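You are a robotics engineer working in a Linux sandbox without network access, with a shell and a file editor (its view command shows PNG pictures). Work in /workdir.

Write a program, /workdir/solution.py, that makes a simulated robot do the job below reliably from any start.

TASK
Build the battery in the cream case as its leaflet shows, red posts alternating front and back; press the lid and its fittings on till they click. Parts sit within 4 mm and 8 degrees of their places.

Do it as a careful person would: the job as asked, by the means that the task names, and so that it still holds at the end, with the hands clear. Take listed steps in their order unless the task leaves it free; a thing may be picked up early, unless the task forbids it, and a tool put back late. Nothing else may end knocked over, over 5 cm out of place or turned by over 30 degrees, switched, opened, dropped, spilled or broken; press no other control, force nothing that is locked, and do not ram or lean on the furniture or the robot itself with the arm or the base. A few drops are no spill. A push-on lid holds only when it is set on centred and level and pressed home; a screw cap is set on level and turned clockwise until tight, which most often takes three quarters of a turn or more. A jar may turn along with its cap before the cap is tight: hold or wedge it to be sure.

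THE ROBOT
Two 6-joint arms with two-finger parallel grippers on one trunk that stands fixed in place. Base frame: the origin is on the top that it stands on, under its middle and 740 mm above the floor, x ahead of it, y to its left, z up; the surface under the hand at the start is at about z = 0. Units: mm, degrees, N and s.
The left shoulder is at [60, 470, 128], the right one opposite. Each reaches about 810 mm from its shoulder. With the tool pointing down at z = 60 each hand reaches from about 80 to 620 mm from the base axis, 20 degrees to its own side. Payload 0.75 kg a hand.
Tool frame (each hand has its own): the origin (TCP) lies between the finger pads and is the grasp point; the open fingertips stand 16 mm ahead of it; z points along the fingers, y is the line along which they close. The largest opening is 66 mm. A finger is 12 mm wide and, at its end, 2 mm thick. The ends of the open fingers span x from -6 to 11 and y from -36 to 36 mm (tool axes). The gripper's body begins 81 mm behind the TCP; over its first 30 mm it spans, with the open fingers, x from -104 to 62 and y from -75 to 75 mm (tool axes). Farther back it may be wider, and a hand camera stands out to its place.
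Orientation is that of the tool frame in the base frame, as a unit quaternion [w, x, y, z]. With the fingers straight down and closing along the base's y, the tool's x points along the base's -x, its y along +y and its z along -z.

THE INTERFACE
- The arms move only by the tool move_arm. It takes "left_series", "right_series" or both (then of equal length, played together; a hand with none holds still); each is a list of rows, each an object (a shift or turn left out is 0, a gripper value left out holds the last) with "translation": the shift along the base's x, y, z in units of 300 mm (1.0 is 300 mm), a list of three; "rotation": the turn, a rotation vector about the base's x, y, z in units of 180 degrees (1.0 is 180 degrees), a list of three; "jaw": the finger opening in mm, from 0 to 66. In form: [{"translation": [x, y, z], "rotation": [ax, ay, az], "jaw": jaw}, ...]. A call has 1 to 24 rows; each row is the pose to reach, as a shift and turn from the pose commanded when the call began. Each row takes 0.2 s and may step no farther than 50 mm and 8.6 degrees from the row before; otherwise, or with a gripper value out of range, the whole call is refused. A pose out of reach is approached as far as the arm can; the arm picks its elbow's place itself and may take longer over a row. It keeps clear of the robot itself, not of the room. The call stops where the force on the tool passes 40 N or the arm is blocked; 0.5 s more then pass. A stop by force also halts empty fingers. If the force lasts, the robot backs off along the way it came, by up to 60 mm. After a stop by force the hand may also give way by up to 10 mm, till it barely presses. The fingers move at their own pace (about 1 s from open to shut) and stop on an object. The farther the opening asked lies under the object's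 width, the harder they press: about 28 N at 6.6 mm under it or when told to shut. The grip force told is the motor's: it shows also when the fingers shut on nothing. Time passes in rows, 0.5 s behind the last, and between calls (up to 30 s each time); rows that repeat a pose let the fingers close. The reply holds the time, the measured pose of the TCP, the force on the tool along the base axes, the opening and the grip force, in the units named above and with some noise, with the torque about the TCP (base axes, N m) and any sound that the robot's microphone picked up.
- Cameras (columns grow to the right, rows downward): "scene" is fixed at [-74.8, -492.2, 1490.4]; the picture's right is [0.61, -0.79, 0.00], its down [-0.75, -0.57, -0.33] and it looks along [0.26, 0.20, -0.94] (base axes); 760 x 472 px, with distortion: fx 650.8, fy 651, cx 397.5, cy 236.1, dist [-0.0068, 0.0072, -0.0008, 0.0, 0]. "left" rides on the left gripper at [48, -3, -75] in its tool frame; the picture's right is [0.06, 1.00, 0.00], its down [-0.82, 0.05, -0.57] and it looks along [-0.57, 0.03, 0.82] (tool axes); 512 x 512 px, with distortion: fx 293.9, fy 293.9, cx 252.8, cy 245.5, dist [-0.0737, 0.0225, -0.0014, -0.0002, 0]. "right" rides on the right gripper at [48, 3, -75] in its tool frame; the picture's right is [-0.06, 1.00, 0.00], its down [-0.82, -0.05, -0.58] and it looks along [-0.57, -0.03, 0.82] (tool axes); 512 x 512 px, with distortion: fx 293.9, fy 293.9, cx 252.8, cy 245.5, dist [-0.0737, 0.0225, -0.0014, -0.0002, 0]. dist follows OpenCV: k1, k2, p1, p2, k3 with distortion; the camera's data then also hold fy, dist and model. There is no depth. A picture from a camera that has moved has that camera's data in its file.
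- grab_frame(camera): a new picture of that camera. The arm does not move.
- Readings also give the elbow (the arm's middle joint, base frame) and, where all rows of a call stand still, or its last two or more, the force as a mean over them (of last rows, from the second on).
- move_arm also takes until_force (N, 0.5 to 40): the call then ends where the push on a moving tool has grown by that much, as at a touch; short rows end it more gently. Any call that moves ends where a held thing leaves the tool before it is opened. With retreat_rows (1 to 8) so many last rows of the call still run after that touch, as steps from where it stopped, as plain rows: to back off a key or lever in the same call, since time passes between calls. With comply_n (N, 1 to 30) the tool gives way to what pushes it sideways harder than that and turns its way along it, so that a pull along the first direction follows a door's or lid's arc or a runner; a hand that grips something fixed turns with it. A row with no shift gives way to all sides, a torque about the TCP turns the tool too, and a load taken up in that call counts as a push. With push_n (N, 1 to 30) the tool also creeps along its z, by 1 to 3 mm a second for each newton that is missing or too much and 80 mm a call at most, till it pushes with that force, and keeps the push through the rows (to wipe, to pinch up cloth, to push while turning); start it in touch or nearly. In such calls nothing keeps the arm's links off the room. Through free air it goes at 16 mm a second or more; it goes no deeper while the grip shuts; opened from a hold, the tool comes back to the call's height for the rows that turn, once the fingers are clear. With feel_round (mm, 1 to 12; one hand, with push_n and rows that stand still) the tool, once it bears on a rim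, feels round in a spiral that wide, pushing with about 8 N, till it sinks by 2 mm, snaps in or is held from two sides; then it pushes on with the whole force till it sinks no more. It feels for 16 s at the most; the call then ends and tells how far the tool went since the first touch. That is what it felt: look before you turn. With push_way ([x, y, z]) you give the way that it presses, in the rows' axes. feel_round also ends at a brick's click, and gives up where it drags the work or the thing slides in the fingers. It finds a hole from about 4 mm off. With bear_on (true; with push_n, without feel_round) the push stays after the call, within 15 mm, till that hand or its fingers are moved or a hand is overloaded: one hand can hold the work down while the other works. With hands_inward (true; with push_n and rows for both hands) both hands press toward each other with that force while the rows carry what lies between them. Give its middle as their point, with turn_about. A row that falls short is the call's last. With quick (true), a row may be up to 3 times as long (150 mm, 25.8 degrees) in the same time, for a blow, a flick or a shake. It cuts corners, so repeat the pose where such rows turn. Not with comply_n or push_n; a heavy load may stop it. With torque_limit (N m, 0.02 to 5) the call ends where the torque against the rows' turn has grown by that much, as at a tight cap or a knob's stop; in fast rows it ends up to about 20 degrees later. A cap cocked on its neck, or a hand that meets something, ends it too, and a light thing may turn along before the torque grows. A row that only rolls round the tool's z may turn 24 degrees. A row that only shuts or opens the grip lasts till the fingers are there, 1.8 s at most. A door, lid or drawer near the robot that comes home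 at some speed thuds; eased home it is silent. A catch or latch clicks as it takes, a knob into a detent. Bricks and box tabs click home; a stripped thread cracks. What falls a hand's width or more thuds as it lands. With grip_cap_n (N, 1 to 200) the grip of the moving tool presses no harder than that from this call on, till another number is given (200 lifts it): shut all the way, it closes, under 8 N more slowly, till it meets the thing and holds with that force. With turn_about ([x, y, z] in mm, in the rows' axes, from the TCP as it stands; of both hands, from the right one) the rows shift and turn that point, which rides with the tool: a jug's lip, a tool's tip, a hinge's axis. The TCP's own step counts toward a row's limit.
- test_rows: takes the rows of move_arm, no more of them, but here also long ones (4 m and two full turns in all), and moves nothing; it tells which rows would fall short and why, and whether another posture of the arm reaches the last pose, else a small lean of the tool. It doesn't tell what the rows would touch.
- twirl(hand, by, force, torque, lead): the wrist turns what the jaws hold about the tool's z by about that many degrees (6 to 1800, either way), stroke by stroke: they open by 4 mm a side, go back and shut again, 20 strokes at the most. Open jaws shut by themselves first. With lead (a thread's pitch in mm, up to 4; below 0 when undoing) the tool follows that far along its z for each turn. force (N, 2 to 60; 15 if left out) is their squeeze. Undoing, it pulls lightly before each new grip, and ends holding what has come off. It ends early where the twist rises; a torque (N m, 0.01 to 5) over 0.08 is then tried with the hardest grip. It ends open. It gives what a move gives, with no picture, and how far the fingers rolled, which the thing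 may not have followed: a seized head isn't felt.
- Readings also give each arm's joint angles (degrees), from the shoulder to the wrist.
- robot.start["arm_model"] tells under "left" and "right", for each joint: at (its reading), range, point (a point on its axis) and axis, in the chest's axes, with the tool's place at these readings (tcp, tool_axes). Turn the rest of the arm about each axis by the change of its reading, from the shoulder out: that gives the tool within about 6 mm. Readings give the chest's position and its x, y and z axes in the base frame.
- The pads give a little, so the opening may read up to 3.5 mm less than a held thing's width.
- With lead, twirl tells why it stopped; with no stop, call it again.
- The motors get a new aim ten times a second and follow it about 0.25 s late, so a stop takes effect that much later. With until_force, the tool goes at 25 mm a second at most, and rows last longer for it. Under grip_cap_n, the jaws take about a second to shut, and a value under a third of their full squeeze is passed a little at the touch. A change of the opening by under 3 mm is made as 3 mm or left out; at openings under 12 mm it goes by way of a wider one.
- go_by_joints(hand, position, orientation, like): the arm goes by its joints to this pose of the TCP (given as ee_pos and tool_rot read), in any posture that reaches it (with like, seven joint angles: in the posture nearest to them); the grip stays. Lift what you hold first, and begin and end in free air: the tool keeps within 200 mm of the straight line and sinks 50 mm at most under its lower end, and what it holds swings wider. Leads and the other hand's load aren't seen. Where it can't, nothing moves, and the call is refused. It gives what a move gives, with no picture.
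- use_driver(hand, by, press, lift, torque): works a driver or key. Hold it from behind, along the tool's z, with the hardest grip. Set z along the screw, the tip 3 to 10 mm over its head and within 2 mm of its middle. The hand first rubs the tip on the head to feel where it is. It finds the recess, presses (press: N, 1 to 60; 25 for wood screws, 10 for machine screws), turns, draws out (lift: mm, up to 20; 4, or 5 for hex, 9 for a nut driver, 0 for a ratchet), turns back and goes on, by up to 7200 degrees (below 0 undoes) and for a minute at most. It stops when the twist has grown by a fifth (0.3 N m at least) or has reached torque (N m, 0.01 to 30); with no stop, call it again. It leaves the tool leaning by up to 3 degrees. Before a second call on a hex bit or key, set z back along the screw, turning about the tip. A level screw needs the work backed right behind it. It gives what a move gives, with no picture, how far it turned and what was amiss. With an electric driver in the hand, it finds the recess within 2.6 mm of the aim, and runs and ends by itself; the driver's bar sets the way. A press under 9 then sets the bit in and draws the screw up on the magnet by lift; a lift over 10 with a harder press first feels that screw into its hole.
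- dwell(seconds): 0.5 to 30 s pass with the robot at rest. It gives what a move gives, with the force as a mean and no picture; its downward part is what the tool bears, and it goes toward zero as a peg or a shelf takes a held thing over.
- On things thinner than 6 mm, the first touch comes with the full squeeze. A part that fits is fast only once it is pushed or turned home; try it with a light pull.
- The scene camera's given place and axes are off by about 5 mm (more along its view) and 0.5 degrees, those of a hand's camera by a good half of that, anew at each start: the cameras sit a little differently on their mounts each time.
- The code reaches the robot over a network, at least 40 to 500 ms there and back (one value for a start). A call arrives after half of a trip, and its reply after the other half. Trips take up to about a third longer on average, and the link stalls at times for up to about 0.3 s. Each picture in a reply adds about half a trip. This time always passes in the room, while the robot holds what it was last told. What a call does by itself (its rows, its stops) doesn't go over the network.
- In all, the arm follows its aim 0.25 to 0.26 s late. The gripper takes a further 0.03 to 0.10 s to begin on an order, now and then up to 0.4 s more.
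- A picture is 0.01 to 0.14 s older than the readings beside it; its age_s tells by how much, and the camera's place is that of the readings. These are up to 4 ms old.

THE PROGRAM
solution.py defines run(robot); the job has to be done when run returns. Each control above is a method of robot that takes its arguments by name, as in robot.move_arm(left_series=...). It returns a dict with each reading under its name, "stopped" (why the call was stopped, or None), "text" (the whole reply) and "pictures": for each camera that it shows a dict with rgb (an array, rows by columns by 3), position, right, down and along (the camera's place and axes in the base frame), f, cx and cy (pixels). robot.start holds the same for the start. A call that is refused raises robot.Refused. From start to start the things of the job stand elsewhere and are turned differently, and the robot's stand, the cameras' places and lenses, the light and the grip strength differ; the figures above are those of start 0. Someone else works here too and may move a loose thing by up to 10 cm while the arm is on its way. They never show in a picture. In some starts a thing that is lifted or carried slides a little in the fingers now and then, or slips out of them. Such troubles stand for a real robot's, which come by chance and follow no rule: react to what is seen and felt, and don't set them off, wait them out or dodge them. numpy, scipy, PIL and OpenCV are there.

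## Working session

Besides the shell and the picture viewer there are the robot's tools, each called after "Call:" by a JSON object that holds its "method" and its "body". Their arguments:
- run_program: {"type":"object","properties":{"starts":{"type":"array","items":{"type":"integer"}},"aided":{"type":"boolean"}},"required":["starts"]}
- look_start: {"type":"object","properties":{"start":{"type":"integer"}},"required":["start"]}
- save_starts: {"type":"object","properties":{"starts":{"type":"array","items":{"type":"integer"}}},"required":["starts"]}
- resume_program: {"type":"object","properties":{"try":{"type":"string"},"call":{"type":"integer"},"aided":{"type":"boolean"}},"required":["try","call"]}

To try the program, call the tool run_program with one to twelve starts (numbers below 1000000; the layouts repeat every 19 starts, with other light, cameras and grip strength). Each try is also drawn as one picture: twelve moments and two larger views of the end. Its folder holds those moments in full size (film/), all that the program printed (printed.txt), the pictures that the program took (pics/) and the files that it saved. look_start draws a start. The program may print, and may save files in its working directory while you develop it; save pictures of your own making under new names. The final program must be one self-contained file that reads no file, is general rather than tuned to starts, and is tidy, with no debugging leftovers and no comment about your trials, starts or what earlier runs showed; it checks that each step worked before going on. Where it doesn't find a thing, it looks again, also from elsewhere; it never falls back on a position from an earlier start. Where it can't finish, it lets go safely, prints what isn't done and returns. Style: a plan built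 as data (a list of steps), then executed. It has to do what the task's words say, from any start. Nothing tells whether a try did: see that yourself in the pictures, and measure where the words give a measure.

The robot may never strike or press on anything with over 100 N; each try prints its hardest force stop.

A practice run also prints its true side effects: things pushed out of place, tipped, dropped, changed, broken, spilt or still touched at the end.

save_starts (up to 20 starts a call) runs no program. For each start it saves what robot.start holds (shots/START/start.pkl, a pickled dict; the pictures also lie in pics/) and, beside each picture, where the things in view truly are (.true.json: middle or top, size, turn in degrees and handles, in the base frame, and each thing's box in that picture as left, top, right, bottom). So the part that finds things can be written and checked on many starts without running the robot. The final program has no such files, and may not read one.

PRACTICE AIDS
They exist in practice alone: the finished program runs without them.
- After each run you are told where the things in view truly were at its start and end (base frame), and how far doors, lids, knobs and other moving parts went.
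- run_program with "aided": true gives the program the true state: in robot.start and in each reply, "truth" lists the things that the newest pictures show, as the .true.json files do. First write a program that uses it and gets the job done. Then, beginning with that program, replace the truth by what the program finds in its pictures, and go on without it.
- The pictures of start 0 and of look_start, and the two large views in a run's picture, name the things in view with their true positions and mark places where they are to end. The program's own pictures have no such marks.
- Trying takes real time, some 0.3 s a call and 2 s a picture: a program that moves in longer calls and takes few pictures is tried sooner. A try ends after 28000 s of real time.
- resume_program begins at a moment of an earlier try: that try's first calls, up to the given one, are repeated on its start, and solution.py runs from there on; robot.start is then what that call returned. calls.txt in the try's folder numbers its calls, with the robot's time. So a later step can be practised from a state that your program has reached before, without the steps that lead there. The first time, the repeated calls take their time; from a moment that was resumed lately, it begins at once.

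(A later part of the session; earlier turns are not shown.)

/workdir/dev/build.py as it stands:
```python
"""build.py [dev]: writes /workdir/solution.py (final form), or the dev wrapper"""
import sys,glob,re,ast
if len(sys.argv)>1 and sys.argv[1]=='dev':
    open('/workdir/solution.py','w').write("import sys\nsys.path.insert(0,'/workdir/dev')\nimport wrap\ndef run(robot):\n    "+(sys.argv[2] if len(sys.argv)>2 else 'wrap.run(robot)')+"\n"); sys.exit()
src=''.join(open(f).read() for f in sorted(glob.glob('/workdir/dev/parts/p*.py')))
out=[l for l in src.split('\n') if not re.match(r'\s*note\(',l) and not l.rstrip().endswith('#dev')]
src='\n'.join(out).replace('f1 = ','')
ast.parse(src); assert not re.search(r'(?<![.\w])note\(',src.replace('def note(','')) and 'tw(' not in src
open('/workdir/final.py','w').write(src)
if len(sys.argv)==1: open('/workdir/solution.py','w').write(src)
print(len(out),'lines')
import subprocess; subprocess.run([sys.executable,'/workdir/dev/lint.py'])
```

Call:
{"method": "run_program", "body": {"starts": [401,410,411,412,413,414,415,416,417,418]}}

```text
start 401: the program ran to its end; ended at 1445 s after 891 calls; force stops 0; side effects: none; picture: runs/069_start401/film.png
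truly, at the start (base frame, mm): empty battery case middle [274.0, -79.0, 46.0], turned 137.0 degrees; plate pack middle [132.0, 77.0, 52.0], turned 140.0 degrees; plate pack middle [272.0, 255.0, 52.0], turned 140.0 degrees; plate pack middle [54.0, 158.0, 52.0], turned -177.0 degrees; plate pack middle [467.0, 61.0, 52.0], turned -29.0 degrees; plate pack middle [481.0, 201.0, 52.0], turned 144.0 degrees; plate pack middle [371.0, 60.0, 60.0], turned -90.0 degrees; cell link middle [372.0, -487.0, 5.0], turned -91.0 degrees; cell link middle [298.0, -352.0, 5.0], turned 45.0 degrees; cell link middle [466.0, -336.0, 5.0], turned 139.0 degrees; cell link middle [367.0, -302.0, 5.0], turned -3.0 degrees; cell link middle [169.0, -278.0, 5.0], turned -91.0 degrees; terminal pillar middle [253.0, -292.0, 20.0], turned -137.0 degrees; terminal pillar middle [369.0, -248.0, 20.0], turned 94.0 degrees; blue battery lid middle [445.0, -119.0, 20.0], turned -90.0 degrees; yellow vent strip middle [303.0, -226.0, 10.0], turned -172.0 degrees
truly, at the end (base frame, mm): empty battery case middle [274.0, -78.0, 46.0], turned 136.0 degrees; plate pack middle [264.0, -68.0, 57.0], turned -44.0 degrees; plate pack middle [243.0, -49.0, 57.0], turned 136.0 degrees; plate pack middle [303.0, -107.0, 57.0], turned -44.0 degrees; plate pack middle [223.0, -30.0, 57.0], turned -44.0 degrees; plate pack middle [284.0, -87.0, 57.0], turned 136.0 degrees; cell link middle [219.0, -56.0, 98.0], turned -44.0 degrees; cell link middle [259.0, -94.0, 98.0], turned 135.0 degrees; cell link middle [299.0, -132.0, 98.0], turned -43.0 degrees; blue battery lid middle [274.0, -78.0, 108.0], turned 136.0 degrees; yellow vent strip middle [237.0, -55.0, 129.0], turned -44.0 degrees; yellow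 vent strip middle [298.0, -114.0, 129.0], turned 136.0 degrees; green charge eye middle [282.0, -49.0, 127.0], turned -110.0 degrees; red post cap middle [340.0, -111.0, 127.0], turned -135.0 degrees; black post cap middle [239.0, -14.0, 127.0], turned 137.0 degrees; refilled battery middle [298.0, 480.0, 58.0], turned -90.0 degrees
The battery is built.

start 410: the program ran to its end; ended at 1410 s after 872 calls; force stops 0; side effects: none; picture: runs/069_start410/film.png
truly, at the start (base frame, mm): empty battery case middle [295.0, -135.0, 46.0], turned 112.0 degrees; plate pack middle [192.0, -53.0, 52.0], turned 4.0 degrees; plate pack middle [214.0, 287.0, 19.0], turned 81.0 degrees; plate pack middle [91.0, 47.0, 56.0], turned 108.0 degrees; plate pack middle [457.0, 24.0, 52.0], turned 107.0 degrees; plate pack middle [229.0, 128.0, 60.0], turned 91.0 degrees; plate pack middle [436.0, 141.0, 52.0], turned 41.0 degrees; cell link middle [416.0, -429.0, 5.0], turned -104.0 degrees; cell link middle [361.0, -363.0, 5.0], turned 179.0 degrees; cell link middle [284.0, -413.0, 5.0], turned 127.0 degrees; cell link middle [230.0, -406.0, 5.0], turned -91.0 degrees; cell link middle [532.0, -311.0, 5.0], turned 18.0 degrees; terminal pillar middle [346.0, -313.0, 20.0], turned -180.0 degrees; terminal pillar middle [141.0, -273.0, 20.0], turned -116.0 degrees; blue battery lid middle [440.0, -106.0, 20.0], turned -89.0 degrees; yellow vent strip middle [231.0, -321.0, 10.0], turned -42.0 degrees
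truly, at the end (base frame, mm): empty battery case middle [296.0, -133.0, 46.0], turned 112.0 degrees; plate pack middle [270.0, -69.0, 57.0], turned -68.0 degrees; plate pack middle [281.0, -94.0, 57.0], turned 112.0 degrees; blue battery lid middle [296.0, -133.0, 108.0], turned 112.0 degrees; yellow vent strip middle [303.0, -176.0, 129.0], turned -68.0 degrees; yellow vent strip middle [272.0, -98.0, 129.0], turned -69.0 degrees; green charge eye middle [315.0, -111.0, 127.0], turned 41.0 degrees; red post cap middle [342.0, -190.0, 127.0], turned 8.0 degrees; black post cap middle [290.0, -60.0, 127.0], turned 91.0 degrees; refilled battery middle [298.0, 480.0, 58.0], turned -90.0 degrees; red terminal boot middle [343.0, 350.0, 15.0], turned -90.0 degrees; brass thumb nut middle [284.0, 350.0, 6.0], turned -90.0 degrees; black terminal boot middle [343.0, 294.0, 15.0], turned -90.0 degrees; terminal spacer middle [230.0, 350.0, 5.0], turned -90.0 degrees; brass thumb nut middle [284.0, 294.0, 6.0], turned -90.0 degrees; terminal spacer middle [234.0, 304.0, 5.0], turned -91.0 degrees
The battery is built.

start 411: the program ran to its end; ended at 1214 s after 911 calls; force stops 0; side effects: none; picture: runs/069_start411/film.png
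truly, at the start (base frame, mm): empty battery case middle [263.0, -86.0, 46.0], turned -87.0 degrees; plate pack middle [130.0, 113.0, 52.0], turned -44.0 degrees; plate pack middle [265.0, 122.0, 60.0], turned -90.0 degrees; plate pack middle [146.0, 230.0, 52.0], turned -101.0 degrees; plate pack middle [482.0, 209.0, 52.0], turned -17.0 degrees; plate pack middle [472.0, 97.0, 52.0], turned 159.0 degrees; plate pack middle [139.0, -34.0, 52.0], turned -8.0 degrees; cell link middle [111.0, -217.0, 5.0], turned -113.0 degrees; cell link middle [243.0, -244.0, 5.0], turned -122.0 degrees; cell link middle [388.0, -340.0, 5.0], turned -61.0 degrees; cell link middle [349.0, -220.0, 5.0], turned -174.0 degrees; cell link middle [251.0, -382.0, 5.0], turned -113.0 degrees; terminal pillar middle [162.0, -241.0, 20.0], turned -125.0 degrees; terminal pillar middle [469.0, -376.0, 20.0], turned 151.0 degrees; blue battery lid middle [444.0, -205.0, 20.0], turned 83.0 degrees; yellow vent strip middle [117.0, -329.0, 10.0], turned 11.0 degrees
truly, at the end (base frame, mm): empty battery case middle [264.0, -85.0, 46.0], turned -86.0 degrees; plate pack middle [263.0, -70.0, 57.0], turned -86.0 degrees; plate pack middle [266.0, -126.0, 57.0], turned -86.0 degrees; plate pack middle [265.0, -98.0, 57.0], turned 93.0 degrees; plate pack middle [269.0, -154.0, 57.0], turned 94.0 degrees; plate pack middle [261.0, -42.0, 57.0], turned 94.0 degrees; plate pack middle [259.0, -14.0, 57.0], turned -86.0 degrees; cell link middle [286.0, -82.0, 98.0], turned 93.0 degrees; terminal pillar middle [237.0, -15.0, 113.0], turned 28.0 degrees; blue battery lid middle [264.0, -85.0, 108.0], turned -87.0 degrees; yellow vent strip middle [275.0, -126.0, 129.0], turned -87.0 degrees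; yellow vent strip middle [270.0, -42.0, 129.0], turned -87.0 degrees; green charge eye middle [239.0, -100.0, 127.0], turned 46.0 degrees; red post cap middle [238.0, -16.0, 127.0], turned -158.0 degrees; black post cap middle [246.0, -156.0, 127.0], turned -102.0 degrees; refilled battery middle [298.0, 480.0, 58.0], turned -90.0 degrees
The battery is built.

start 412: the program ran to its end; ended at 1150 s after 857 calls; force stops 0; side effects: none; picture: runs/069_start412/film.png
truly, at the start (base frame, mm): empty battery case middle [285.0, -188.0, 46.0], turned -101.0 degrees; plate pack middle [124.0, -203.0, 52.0], turned -13.0 degrees; plate pack middle [134.0, -97.0, 52.0], turned -127.0 degrees; plate pack middle [468.0, -64.0, 52.0], turned 59.0 degrees; plate pack middle [434.0, 160.0, 52.0], turned 140.0 degrees; plate pack middle [139.0, 61.0, 52.0], turned -23.0 degrees; plate pack middle [371.0, -40.0, 60.0], turned -90.0 degrees; cell link middle [191.0, -226.0, 5.0], turned 91.0 degrees; cell link middle [549.0, -480.0, 5.0], turned 140.0 degrees; cell link middle [280.0, -406.0, 5.0], turned 104.0 degrees; cell link middle [42.0, -348.0, 5.0], turned 160.0 degrees; cell link middle [376.0, -375.0, 5.0], turned 132.0 degrees; terminal pillar middle [288.0, -545.0, 20.0], turned 107.0 degrees; blue battery lid middle [426.0, -236.0, 20.0], turned -102.0 degrees; yellow vent strip middle [186.0, -358.0, 10.0], turned -179.0 degrees; yellow vent strip middle [206.0, -516.0, 10.0], turned -81.0 degrees
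truly, at the end (base frame, mm): empty battery case middle [287.0, -187.0, 46.0], turned -101.0 degrees; plate pack middle [273.0, -256.0, 57.0], turned 79.0 degrees; blue battery lid middle [287.0, -187.0, 108.0], turned -101.0 degrees; yellow vent strip middle [304.0, -148.0, 129.0], turned -101.0 degrees; yellow vent strip middle [288.0, -230.0, 129.0], turned 79.0 degrees; green charge eye middle [259.0, -196.0, 127.0], turned -24.0 degrees; red post cap middle [278.0, -114.0, 127.0], turned -65.0 degrees; black post cap middle [252.0, -252.0, 127.0], turned -77.0 degrees; refilled battery middle [298.0, 380.0, 58.0], turned -90.0 degrees; red terminal boot middle [343.0, 250.0, 15.0], turned -90.0 degrees; brass thumb nut middle [284.0, 250.0, 6.0], turned -90.0 degrees; long valve cover middle [398.0, 530.0, 7.0], turned -90.0 degrees; terminal spacer middle [230.0, 250.0, 5.0], turned -90.0 degrees; leaflet middle [582.0, 380.0, 133.0], turned -90.0 degrees; black terminal boot middle [343.0, 194.0, 15.0], turned -90.0 degrees; white vent filter middle [403.0, 222.0, 9.0], turned -90.0 degrees
The battery is built.

start 413: the program ran to its end; ended at 1223 s after 910 calls; force stops 0; side effects: none; picture: runs/069_start413/film.png
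truly, at the start (base frame, mm): empty battery case middle [257.0, -99.0, 46.0], turned -93.0 degrees; plate pack middle [282.0, 201.0, 60.0], turned -88.0 degrees; plate pack middle [172.0, 82.0, 52.0], turned 95.0 degrees; plate pack middle [101.0, -72.0, 52.0], turned 121.0 degrees; plate pack middle [159.0, 272.0, 52.0], turned 175.0 degrees; plate pack middle [124.0, 172.0, 52.0], turned 166.0 degrees; plate pack middle [434.0, 11.0, 52.0], turned -86.0 degrees; cell link middle [363.0, -438.0, 5.0], turned -72.0 degrees; cell link middle [439.0, -251.0, 5.0], turned -56.0 degrees; cell link middle [248.0, -454.0, 5.0], turned -48.0 degrees; cell link middle [455.0, -393.0, 5.0], turned -134.0 degrees; cell link middle [370.0, -286.0, 5.0], turned -88.0 degrees; terminal pillar middle [352.0, -104.0, 20.0], turned -125.0 degrees; terminal pillar middle [221.0, -393.0, 20.0], turned -169.0 degrees; blue battery lid middle [433.0, -110.0, 20.0], turned -90.0 degrees; yellow vent strip middle [106.0, -174.0, 10.0], turned 163.0 degrees
truly, at the end (base frame, mm): empty battery case middle [257.0, -98.0, 46.0], turned -93.0 degrees; plate pack middle [256.0, -112.0, 57.0], turned 87.0 degrees; plate pack middle [259.0, -83.0, 57.0], turned -93.0 degrees; plate pack middle [261.0, -27.0, 57.0], turned -93.0 degrees; plate pack middle [254.0, -168.0, 57.0], turned 87.0 degrees; plate pack middle [259.0, -56.0, 57.0], turned 87.0 degrees; plate pack middle [256.0, -140.0, 57.0], turned -93.0 degrees; cell link middle [280.0, -98.0, 98.0], turned 87.0 degrees; cell link middle [234.0, -124.0, 98.0], turned 86.0 degrees; cell link middle [281.0, -42.0, 98.0], turned 87.0 degrees; cell link middle [237.0, -68.0, 98.0], turned 87.0 degrees; cell link middle [278.0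, -155.0, 98.0], turned -93.0 degrees; terminal pillar middle [239.0, -27.0, 113.0], turned 37.0 degrees; blue battery lid middle [257.0, -98.0, 108.0], turned -93.0 degrees; yellow vent strip middle [264.0, -140.0, 129.0], turned -93.0 degrees; yellow vent strip middle [269.0, -57.0, 129.0], turned -93.0 degrees
The battery is built.

start 414: the program ran to its end; ended at 1011 s after 887 calls; force stops 0; side effects: none; picture: runs/069_start414/film.png
truly, at the start (base frame, mm): empty battery case middle [289.0, -246.0, 46.0], turned -90.0 degrees; plate pack middle [265.0, 84.0, 60.0], turned -90.0 degrees; plate pack middle [477.0, -39.0, 52.0], turned -21.0 degrees; plate pack middle [557.0, 89.0, 52.0], turned 112.0 degrees; plate pack middle [129.0, -51.0, 52.0], turned -140.0 degrees; plate pack middle [371.0, 22.0, 60.0], turned -90.0 degrees; plate pack middle [304.0, 192.0, 29.0], turned -130.0 degrees; cell link middle [383.0, -472.0, 5.0], turned -91.0 degrees; cell link middle [195.0, -298.0, 5.0], turned 20.0 degrees; cell link middle [218.0, -416.0, 5.0], turned 75.0 degrees; cell link middle [164.0, -191.0, 5.0], turned 154.0 degrees; cell link middle [153.0, -602.0, 5.0], turned -150.0 degrees; terminal pillar middle [320.0, -101.0, 20.0], turned 21.0 degrees; terminal pillar middle [63.0, -313.0, 20.0], turned -134.0 degrees; blue battery lid middle [466.0, -262.0, 20.0], turned -89.0 degrees; yellow vent strip middle [471.0, -602.0, 10.0], turned 61.0 degrees
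truly, at the end (base frame, mm): empty battery case middle [292.0, -245.0, 46.0], turned -90.0 degrees; plate pack middle [292.0, -202.0, 57.0], turned 90.0 degrees; plate pack middle [293.0, -315.0, 57.0], turned 91.0 degrees; plate pack middle [291.0, -175.0, 57.0], turned -90.0 degrees; plate pack middle [291.0, -230.0, 57.0], turned -90.0 degrees; plate pack middle [292.0, -258.0, 57.0], turned 90.0 degrees; cell link middle [314.0, -187.0, 98.0], turned 91.0 degrees; cell link middle [314.0, -244.0, 98.0], turned -90.0 degrees; terminal pillar middle [270.0, -174.0, 113.0], turned -104.0 degrees; blue battery lid middle [292.0, -245.0, 108.0], turned -90.0 degrees; yellow vent strip middle [300.0, -203.0, 129.0], turned 90.0 degrees; yellow vent strip middle [301.0, -287.0, 129.0], turned -90.0 degrees; green charge eye middle [266.0, -259.0, 127.0], turned -48.0 degrees; red post cap middle [269.0, -175.0, 127.0], turned 132.0 degrees; black post cap middle [270.0, -315.0, 127.0], turned -123.0 degrees; refilled battery middle [298.0, 380.0, 58.0], turned -90.0 degrees
The battery is built.

start 415: the program ran to its end; ended at 1203 s after 918 calls; force stops 0; side effects: none; picture: runs/069_start415/film.png
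truly, at the start (base frame, mm): empty battery case middle [267.0, -149.0, 46.0], turned -88.0 degrees; plate pack middle [202.0, 203.0, 56.0], turned 25.0 degrees; plate pack middle [133.0, 62.0, 56.0], turned 108.0 degrees; plate pack middle [121.0, -183.0, 52.0], turned 126.0 degrees; plate pack middle [46.0, 174.0, 52.0], turned 37.0 degrees; plate pack middle [45.0, -97.0, 52.0], turned -72.0 degrees; plate pack middle [518.0, 114.0, 52.0], turned 106.0 degrees; cell link middle [237.0, -480.0, 5.0], turned -13.0 degrees; cell link middle [538.0, -456.0, 5.0], turned 30.0 degrees; cell link middle [188.0, -346.0, 5.0], turned 15.0 degrees; cell link middle [85.0, -22.0, 5.0], turned -90.0 degrees; cell link middle [272.0, -303.0, 5.0], turned -82.0 degrees; terminal pillar middle [243.0, -542.0, 20.0], turned 115.0 degrees; terminal pillar middle [292.0, -416.0, 20.0], turned -115.0 degrees; blue battery lid middle [395.0, -218.0, 20.0], turned -104.0 degrees; yellow vent strip middle [369.0, -358.0, 10.0], turned -11.0 degrees
truly, at the end (base frame, mm): empty battery case middle [268.0, -148.0, 46.0], turned -87.0 degrees; plate pack middle [265.0, -79.0, 57.0], turned -87.0 degrees; plate pack middle [270.0, -161.0, 57.0], turned 93.0 degrees; plate pack middle [268.0, -133.0, 57.0], turned -87.0 degrees; cell link middle [291.0, -145.0, 98.0], turned -87.0 degrees; cell link middle [246.0, -121.0, 98.0], turned -87.0 degrees; cell link middle [249.0, -175.0, 98.0], turned -87.0 degrees; blue battery lid middle [268.0, -148.0, 108.0], turned -87.0 degrees; yellow vent strip middle [279.0, -190.0, 129.0], turned -87.0 degrees; yellow vent strip middle [275.0, -106.0, 129.0], turned -87.0 degrees; green charge eye middle [243.0, -163.0, 127.0], turned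 -29.0 degrees; red post cap middle [243.0, -79.0, 127.0], turned -17.0 degrees; black post cap middle [250.0, -219.0, 127.0], turned -110.0 degrees; refilled battery middle [248.0, 430.0, 58.0], turned -90.0 degrees; red terminal boot middle [293.0, 300.0, 15.0], turned -90.0 degrees; brass thumb nut middle [234.0, 300.0, 6.0], turned -90.0 degrees
Setback with the link from cell 2 to 3: the link is not where it was.
The battery is built.

start 416: the program ran to its end; ended at 1241 s after 843 calls; force stops 0; side effects: none; picture: runs/069_start416/film.png
truly, at the start (base frame, mm): empty battery case middle [309.0, -229.0, 46.0], turned -93.0 degrees; plate pack middle [132.0, 204.0, 52.0], turned 81.0 degrees; plate pack middle [137.0, -291.0, 52.0], turned 91.0 degrees; plate pack middle [61.0, -131.0, 52.0], turned 87.0 degrees; plate pack middle [413.0, 167.0, 52.0], turned 108.0 degrees; plate pack middle [489.0, 19.0, 52.0], turned 4.0 degrees; plate pack middle [445.0, -77.0, 52.0], turned 122.0 degrees; cell link middle [444.0, -385.0, 5.0], turned -25.0 degrees; cell link middle [345.0, -408.0, 5.0], turned -125.0 degrees; cell link middle [208.0, -337.0, 5.0], turned 73.0 degrees; cell link middle [216.0, -243.0, 5.0], turned -22.0 degrees; cell link middle [224.0, -103.0, 5.0], turned -28.0 degrees; terminal pillar middle [257.0, -376.0, 20.0], turned 158.0 degrees; terminal pillar middle [529.0, -462.0, 20.0], turned 57.0 degrees; blue battery lid middle [446.0, -213.0, 20.0], turned -90.0 degrees; yellow vent strip middle [368.0, -544.0, 10.0], turned 96.0 degrees
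truly, at the end (base frame, mm): empty battery case middle [310.0, -229.0, 46.0], turned -92.0 degrees; plate pack middle [308.0, -298.0, 57.0], turned 88.0 degrees; cell link middle [289.0, -200.0, 98.0], turned 88.0 degrees; blue battery lid middle [310.0, -229.0, 108.0], turned -92.0 degrees; yellow vent strip middle [318.0, -271.0, 129.0], turned -92.0 degrees; yellow vent strip middle [321.0, -187.0, 129.0], turned 88.0 degrees; green charge eye middle [284.0, -242.0, 127.0], turned -166.0 degrees; red post cap middle [291.0, -158.0, 127.0], turned -109.0 degrees; black post cap middle [286.0, -298.0, 127.0], turned -47.0 degrees; refilled battery middle [298.0, 380.0, 58.0], turned -90.0 degrees; red terminal boot middle [343.0, 250.0, 15.0], turned -90.0 degrees; long valve cover middle [398.0, 530.0, 7.0], turned -90.0 degrees; brass thumb nut middle [284.0, 250.0, 6.0], turned -90.0 degrees; terminal spacer middle [230.0, 250.0, 5.0], turned -90.0 degrees; leaflet middle [582.0, 380.0, 133.0], turned -90.0 degrees; black terminal boot middle [343.0, 194.0, 15.0], turned -90.0 degrees
Setback with the link from cell 1 to 2: the link is not where it was.
The battery is built.

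start 417: the program ran to its end; ended at 1152 s after 946 calls; force stops 0; side effects: none; picture: runs/069_start417/film.png
truly, at the start (base frame, mm): empty battery case middle [312.0, -118.0, 46.0], turned -94.0 degrees; plate pack middle [124.0, -45.0, 52.0], turned 77.0 degrees; plate pack middle [349.0, 240.0, 52.0], turned -107.0 degrees; plate pack middle [146.0, 73.0, 52.0], turned -100.0 degrees; plate pack middle [451.0, 236.0, 52.0], turned 10.0 degrees; plate pack middle [167.0, 224.0, 52.0], turned 145.0 degrees; plate pack middle [469.0, 125.0, 52.0], turned -26.0 degrees; cell link middle [537.0, -396.0, 5.0], turned 32.0 degrees; cell link middle [42.0, -307.0, 5.0], turned -72.0 degrees; cell link middle [397.0, -416.0, 5.0], turned 22.0 degrees; cell link middle [309.0, -268.0, 5.0], turned 87.0 degrees; cell link middle [138.0, -116.0, 5.0], turned -46.0 degrees; terminal pillar middle [190.0, -265.0, 20.0], turned -156.0 degrees; terminal pillar middle [418.0, -347.0, 20.0], turned -179.0 degrees; blue battery lid middle [422.0, -92.0, 20.0], turned -89.0 degrees; yellow vent strip middle [419.0, -272.0, 10.0], turned 33.0 degrees
truly, at the end (base frame, mm): empty battery case middle [312.0, -119.0, 46.0], turned -94.0 degrees; plate pack middle [312.0, -104.0, 57.0], turned -93.0 degrees; plate pack middle [311.0, -133.0, 57.0], turned 87.0 degrees; plate pack middle [316.0, -49.0, 57.0], turned -94.0 degrees; plate pack middle [308.0, -188.0, 57.0], turned 86.0 degrees; plate pack middle [310.0, -160.0, 57.0], turned -94.0 degrees; plate pack middle [314.0, -77.0, 57.0], turned 87.0 degrees; cell link middle [289.0, -145.0, 98.0], turned -93.0 degrees; cell link middle [291.0, -89.0, 98.0], turned 86.0 degrees; terminal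 pillar middle [286.0, -187.0, 113.0], turned -34.0 degrees; blue battery lid middle [312.0, -119.0, 108.0], turned -94.0 degrees; yellow vent strip middle [318.0, -161.0, 129.0], turned -93.0 degrees; yellow vent strip middle [324.0, -77.0, 129.0], turned 86.0 degrees; green charge eye middle [285.0, -131.0, 127.0], turned -145.0 degrees; red post cap middle [294.0, -47.0, 127.0], turned 72.0 degrees; black post cap middle [285.0, -187.0, 127.0], turned 99.0 degrees
The battery is built.

start 418: the program ran to its end; ended at 1225 s after 941 calls; force stops 0; side effects: none; picture: runs/069_start418/film.png
truly, at the start (base frame, mm): empty battery case middle [275.0, -175.0, 46.0], turned 134.0 degrees; plate pack middle [135.0, 11.0, 52.0], turned 6.0 degrees; plate pack middle [123.0, -147.0, 52.0], turned -129.0 degrees; plate pack middle [478.0, 116.0, 52.0], turned -80.0 degrees; plate pack middle [389.0, 160.0, 52.0], turned 165.0 degrees; plate pack middle [187.0, 138.0, 52.0], turned 1.0 degrees; plate pack middle [480.0, -10.0, 52.0], turned -16.0 degrees; cell link middle [95.0, -219.0, 5.0], turned 26.0 degrees; cell link middle [418.0, -360.0, 5.0], turned -117.0 degrees; cell link middle [312.0, -440.0, 5.0], turned 144.0 degrees; cell link middle [221.0, -627.0, 5.0], turned -164.0 degrees; cell link middle [321.0, -567.0, 5.0], turned -22.0 degrees; terminal pillar middle [529.0, -457.0, 20.0], turned 108.0 degrees; terminal pillar middle [239.0, -439.0, 20.0], turned 45.0 degrees; blue battery lid middle [436.0, -189.0, 20.0], turned -85.0 degrees; yellow vent strip middle [241.0, -344.0, 10.0], turned 80.0 degrees
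truly, at the end (base frame, mm): empty battery case middle [276.0, -173.0, 46.0], turned 134.0 degrees; plate pack middle [287.0, -183.0, 57.0], turned 133.0 degrees; plate pack middle [325.0, -224.0, 57.0], turned 133.0 degrees; plate pack middle [228.0, -121.0, 57.0], turned -46.0 degrees; plate pack middle [267.0, -162.0, 57.0], turned -47.0 degrees; plate pack middle [306.0, -204.0, 57.0], turned -47.0 degrees; plate pack middle [248.0, -142.0, 57.0], turned 133.0 degrees; cell link middle [261.0, -187.0, 98.0], turned 133.0 degrees; cell link middle [300.0, -228.0, 98.0], turned 134.0 degrees; cell link middle [274.0, -136.0, 98.0], turned 133.0 degrees; cell link middle [222.0, -146.0, 98.0], turned 134.0 degrees; terminal pillar middle [244.0, -106.0, 113.0], turned 58.0 degrees; terminal pillar middle [341.0, -208.0, 113.0], turned -31.0 degrees; blue battery lid middle [276.0, -173.0, 108.0], turned 134.0 degrees; yellow vent strip middle [241.0, -149.0, 129.0], turned -47.0 degrees; yellow vent strip middle [299.0, -210.0, 129.0], turned 134.0 degrees
Setback with the link from cell 4 to 5: the link slipped out of the fingers.
Setback with the pillar on cell 6: the pillar slipped out of the fingers.
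The battery is built.
```

```bash
cd /workdir/dev; python3 chk.py 069; awk '$2>50 && $2<62' ../runs/067_start401/calls.txt | cut -c1-120; sed -n 1,60p wrap.py
```

```text
25 54.4 s move_arm
26 54.8 s grab_frame
27 57.6 s move_arm
28 58.0 s grab_frame
29 60.3 s move_arm
30 60.8 s grab_frame
"""dev wrapper: records, checkpoints"""
import lab,pickle,time,traceback,os,numpy as np
from lab import Rec,note,tw
def instrument():
    S={}
    import signal
    def boom(*a): raise Exception('cpu guard')
    try: signal.signal(signal.SIGPROF,boom); signal.setitimer(signal.ITIMER_PROF,1200)
    except Exception as e: note('no timer',e)
    look=lab.Arm.look; vf=open('views.pkl','wb')
    def look2(self,margin=4):
        v=look(self,margin); F=S.get('F')
        parts=[(p.kind,p.T,p.lost,p.on is not None,p is F.held) for p in F.bench.parts] if F else []
        if F and F.held: parts=[(k,F.plan.arm.tool@F.in_hand if h else T,l,o,h) for k,T,l,o,h in parts]
        pickle.dump((Rec.now.n,self.hand,v.T,self.model.eye,self.width,margin,parts),vf); vf.flush(); return v
    lab.Arm.look=look2
    init=lab.Fitter.__init__
    def init2(self,b): init(self,b); S['F']=self
    lab.Fitter.__init__=init2
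    co=lab.Fitter.carry_out
    def co2(self,step,*a,**k):
        i=lab.PLAN.index(step); S['F']=self
        pickle.dump((Rec.now.n,self),open('ck%02d.pkl'%i,'wb'))
        note('STEP',i,step.name,'cpu %.0f'%time.process_time()); return co(self,step,*a,**k)
    lab.Fitter.carry_out=co2
    return S
def run(robot):
    rb=Rec(robot); S=instrument()
    try: lab.run(rb)
    except Exception: note(traceback.format_exc()); print(traceback.format_exc()[-600:])
    note('END cpu %.0f'%time.process_time())
    if 'F' in S: pickle.dump((rb.n,S['F']),open('ckend.pkl','wb'))
    robot.grab_frame(camera='scene')
def resume(robot,run,i,last=99):
    rb=Rec(robot); S=instrument(); n,F=pickle.load(open('/workdir/runs/%s/ck%02d.pkl'%(run,i),'rb')); rb.n=n; S['F']=F
    F.bench.left.robot=F.bench.right.robot=rb; F.bench.left.haste=F.bench.right.haste=1.
    F.bench.__dict__.setdefault("strays",[])
    try:
        for step in lab.PLAN[i:last+1]: F.carry_out(step)
    except Exception: note(traceback.format_exc()); print(traceback.format_exc()[-600:])
    note('END cpu %.0f'%time.process_time()); pickle.dump((rb.n,F),open('ckend.pkl','wb')); robot.grab_frame(camera='scene')
def drops(robot,kinds=('link','pillar','eye','strip','red cap','black cap','lid')):
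    """lets go of each kind once, on purpose, to practise the recovery"""
    todo=list(kinds); rng=np.random.default_rng(int(abs(robot.start['right_ee_pos'][0])*10))
    rise=lab.Hands.rise; pick=lab.Hands.pick; S={'on':False}
    def pick2(self,part,plan):
        S['on']=part.kind in todo and lab.tilt_of(part.T)<10 and len(part.tried)==0
        try: return pick(self,part,plan)
        finally: S['on']=False
    def rise2(self,arm,straight=35):
        if S['on'] and self.held:
            S['on']=False; todo.remove(self.held.kind); h=rng.uniform(45,130); note('DROP',self.held.kind,round(h))
            up=lab.shifted(arm.tool,z=35); arm.follow(arm.straight(arm.tool,up,15)+arm.straight(up,self.raised(arm,up,up[2,3]+h-35)))
            w=arm.width; arm.follow(arm.straight(arm.tool,self.raised(arm,lab.shifted(arm.tool,*rng.uniform(-25,25,2)),arm.tool[2,3]+70),20),66); arm.jaws(0); self.check_held()
        return rise(self,arm,straight)
    co=lab.Fitter.carry_out
    def co2(self,step):
        try: return co(self,step)
        except lab.Trouble as e:
            note('TROUBLE GAVE UP',step.name,e)
```

View /tmp/a.png

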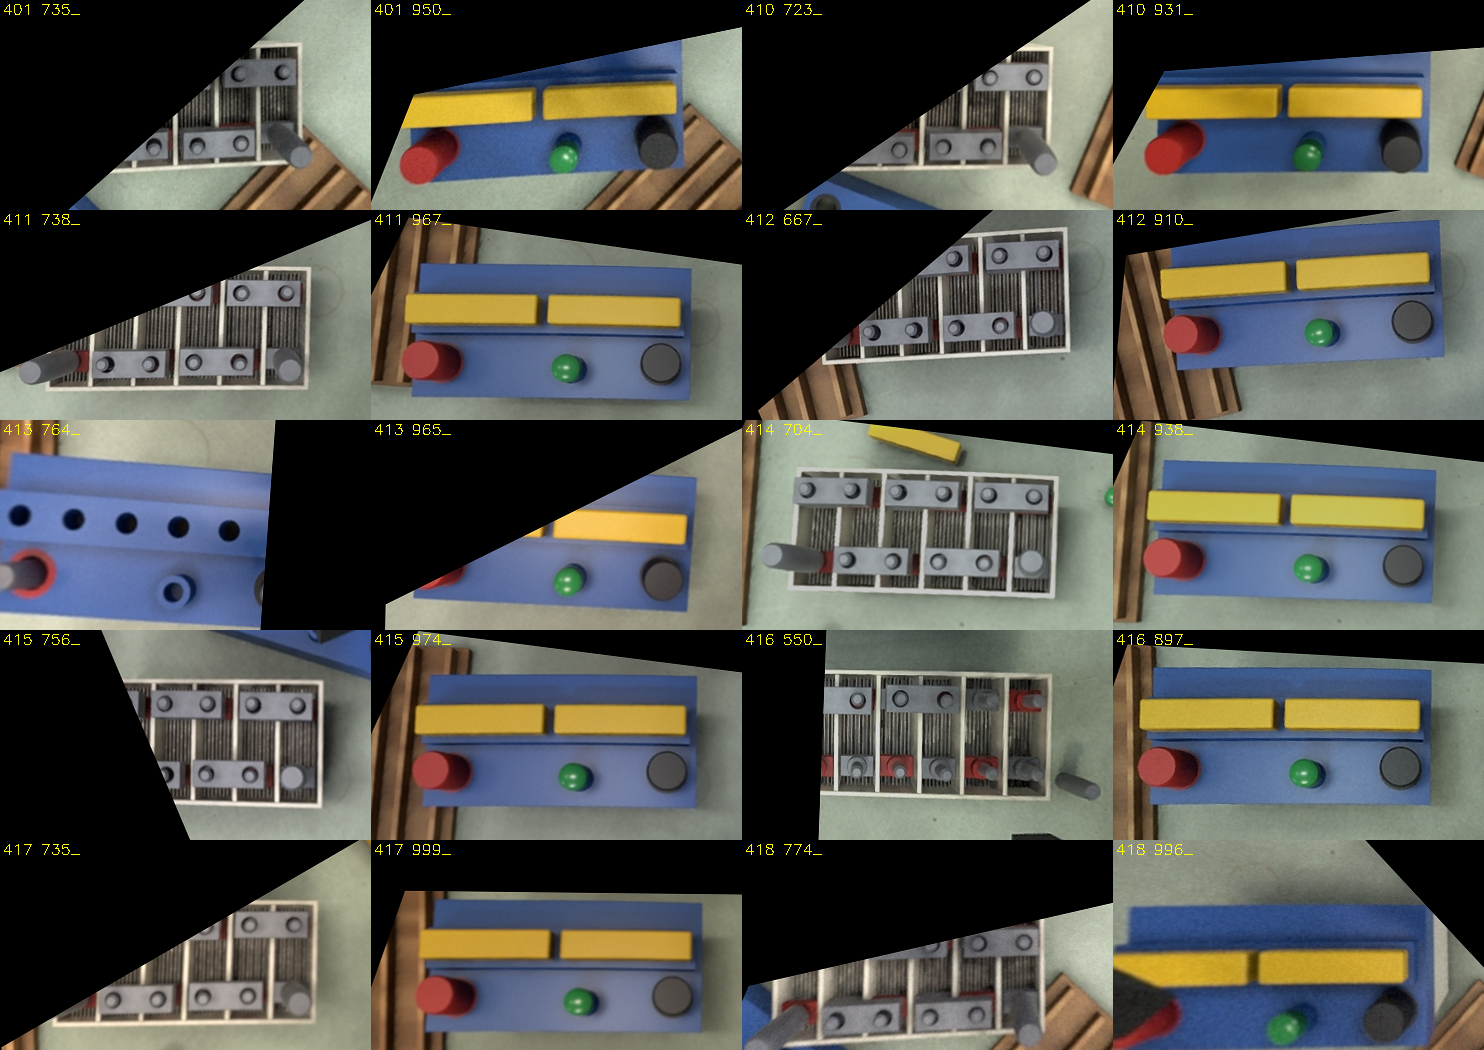

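```bash
cd /workdir/dev; python3 build.py dev "import pickle; robot.start.update(pickle.load(open('/workdir/shots/401/start.pkl','rb'))); wrap.run(robot)"; cat ../solution.py
```

```text
import sys
sys.path.insert(0,'/workdir/dev')
import wrap
def run(robot):
    import pickle; robot.start.update(pickle.load(open('/workdir/shots/401/start.pkl','rb'))); wrap.run(robot)
```

Call:
{"method": "resume_program", "body": {"try": "067_start401", "call": 26}}

```text
start 401: the program ran to its end; ended at 1595 s after 968 calls; force stops 0; side effects: none; picture: runs/070_start401/film.png
truly, at the start (base frame, mm): empty battery case middle [274.0, -79.0, 46.0], turned 137.0 degrees; plate pack middle [132.0, 77.0, 52.0], turned 140.0 degrees; plate pack middle [272.0, 255.0, 52.0], turned 140.0 degrees; plate pack middle [54.0, 158.0, 52.0], turned -177.0 degrees; plate pack middle [467.0, 61.0, 52.0], turned -29.0 degrees; plate pack middle [481.0, 201.0, 52.0], turned 144.0 degrees; plate pack middle [371.0, 60.0, 60.0], turned -90.0 degrees; cell link middle [372.0, -487.0, 5.0], turned -91.0 degrees; cell link middle [298.0, -352.0, 5.0], turned 45.0 degrees; cell link middle [466.0, -336.0, 5.0], turned 139.0 degrees; cell link middle [367.0, -302.0, 5.0], turned -3.0 degrees; cell link middle [169.0, -278.0, 5.0], turned -91.0 degrees; terminal pillar middle [253.0, -292.0, 20.0], turned -137.0 degrees; terminal pillar middle [369.0, -248.0, 20.0], turned 94.0 degrees; blue battery lid middle [445.0, -119.0, 20.0], turned -90.0 degrees; yellow vent strip middle [303.0, -226.0, 10.0], turned -172.0 degrees
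truly, at the end (base frame, mm): empty battery case middle [185.0, -84.0, 46.0], turned 138.0 degrees; plate pack middle [238.0, -130.0, 57.0], turned 138.0 degrees; plate pack middle [174.0, -74.0, 57.0], turned -42.0 degrees; plate pack middle [216.0, -111.0, 57.0], turned -42.0 degrees; plate pack middle [153.0, -56.0, 57.0], turned 138.0 degrees; plate pack middle [133.0, -37.0, 57.0], turned -42.0 degrees; plate pack middle [196.0, -93.0, 57.0], turned 138.0 degrees; cell link middle [129.0, -63.0, 98.0], turned 138.0 degrees; cell link middle [170.0, -99.0, 98.0], turned 138.0 degrees; cell link middle [220.0, -85.0, 98.0], turned 138.0 degrees; cell link middle [212.0, -137.0, 98.0], turned -43.0 degrees; terminal pillar middle [253.0, -113.0, 113.0], turned 92.0 degrees; terminal pillar middle [148.0, -19.0, 113.0], turned 174.0 degrees; blue battery lid middle [185.0, -84.0, 108.0], turned 138.0 degrees; yellow vent strip middle [147.0, -63.0, 129.0], turned 138.0 degrees; yellow vent strip middle [210.0, -118.0, 129.0], turned 138.0 degrees
The battery is built.
```

```bash
cd /workdir/dev; python3 build.py; cmp ../solution.py solution_068.py && echo same; ls ../runs | tail -2
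```

```text
unused local plan_tow step
2499 lines
same
069_start418
070_start401
```

View /workdir/runs/070_start401/film.png

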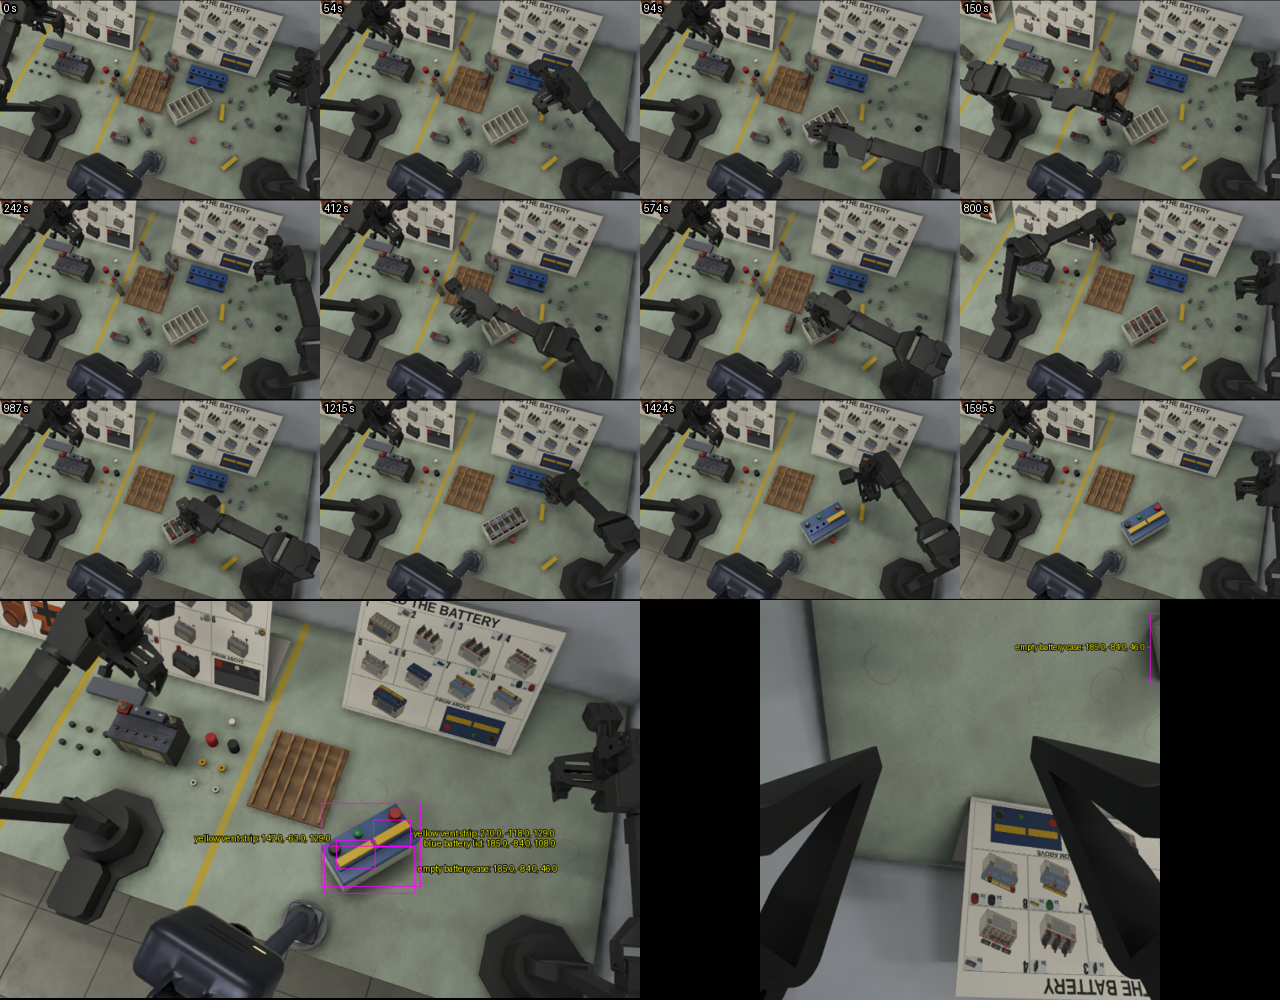

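```bash
cd /workdir; grep -A14 'STEP 17' runs/070_start401/notes.txt | cut -c1-170; sed -n 1,24p solution.py; grep -nE 'open\(|pickle|truth|imwrite|print\(|#' solution.py | cut -c1-170
```

```text
 895 1476 STEP 17 red cap cpu 59
 895 1476   direct [ 145.77 -135.37   -0.26   -0.04    0.03    0.  ] 3.3 150
 898 1481 confirm red cap 0.6 36 0.6 36 [-0.38 -0.15  0.05  0.   -0.    0.  ]
 900 1484 confirm red cap 0.69 72 0.75 36 [0.41 0.11 0.26 0.01 0.   0.  ]
 904 1488 confirm red cap 0.64 36 0.65 36 [-0.02  0.18 -0.2  -0.02  0.01  0.  ]
 907 1493   held 0.44 -> 0.90 [ 0.76 -0.03 -0.86  0.04  0.03  0.02]
 910 1502   base 0.73 114 [-0.03 -0.14 -0.15 -0.03 -0.02  0.09]
 912 1504   base 0.73 101 [-0.07  0.03 -0.15 -0.03 -0.01 -0.02]
 912 1504   see 0.87 [-1.02  0.21 11.92  0.13  0.36 -0.01]
 914 1508   held 0.70 -> 0.78 [-0.1   0.15  0.1   0.    0.01  0.  ]
 914 1508   base 0.74 86 [ 0.   -0.03  0.03 -0.02 -0.01  0.01]
 914 1508   see 0.78 [ 1.36  4.68  1.47  0.94  0.2  -0.07]
 916 1512   base 0.69 94 [-0.2   0.06  0.02 -0.02 -0.01 -0.02]
 916 1512   see 0.87 [ 0.82  0.63  6.15 -0.92  1.15 -0.48]
 918 1516   base 0.76 86 [ 0.1  -0.13 -0.01  0.    0.01 -0.01]
"""Builds the battery in the cream case, as its leaflet shows.

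Both arms are first calibrated on the open case, and the loose parts are found with the hand cameras. Then the
steps of PLAN are carried out one by one: the right hand fetches a part, lines it up over its seat by sight, lets
it in and presses it where it is to click. Each step is checked by eye, or by its click, before the next begins.
A part that the right hand cannot take as it lies is first handed over, stood up or slid clear.

Units are mm, degrees and N; joint angles are in radians. Poses are 4 x 4 matrices in the base frame. In the frame
of the case and the lid, x runs from the + end to the - end, and the front with the label is at -y.
"""

import functools
import heapq
import itertools

import cv2
import numpy as np
from scipy.spatial.transform import Rotation


# ---------------------------------------------------------------- rigid motions

def rx(a):
    c, s = np.cos(a), np.sin(a)
21:# ---------------------------------------------------------------- rigid motions
110:# ---------------------------------------------------------------- the arms' kinematics
116:SOFTNESS = np.radians([.25, .28, .28, .6, .6, 0])  # turn of each joint under 1 N m
219:# ---------------------------------------------------------------- shapes, as solids and as edges to be seen
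320:# A finger in sections along the tool's z: z, x from, x to, and its inner and outer y beyond half the opening.
379:# ---------------------------------------------------------------- fitting a shape to pictures
498:# ---------------------------------------------------------------- moving an arm
500:LIGHT = np.array([1, 0, 0, 1, 1, 1], bool)  # the joints that bear little weight
724:# ---------------------------------------------------------------- the battery's parts
725:# Each frame has its origin under the part's middle. The case's x runs from + to -; its label faces -y.
820:# ---------------------------------------------------------------- grips and the room they need
915:# The gripper's rail, motor, cameras and wrist as boxes in the tool's frame.
984:# ---------------------------------------------------------------- what lies on the bench
1194:# ---------------------------------------------------------------- finding things in pictures
1274:# Each colour as its lead in green and in blue over the mat's, in logarithms of the camera's values.
1436:# ---------------------------------------------------------------- picking and seating
1991:# ---------------------------------------------------------------- looking round
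1993:SIGHT = np.array([-np.sin(.19), 0, np.cos(.19)])  # in the tool's frame, the middle of the view past the fingers
2214:# ---------------------------------------------------------------- the job
2474:                print('Setback with the %s: %s.' % (step.name, error))
2484:                print('While clearing the hands:', error)
2495:        print('The battery is built.' if fitter.secure() else 'Not done: a fitting has come loose again.')
2497:        print('Stopped: %s. Not done: %s.' % (error, ', '.join(step.name for step in steps) or 'pressing a loose fitting home'))
```

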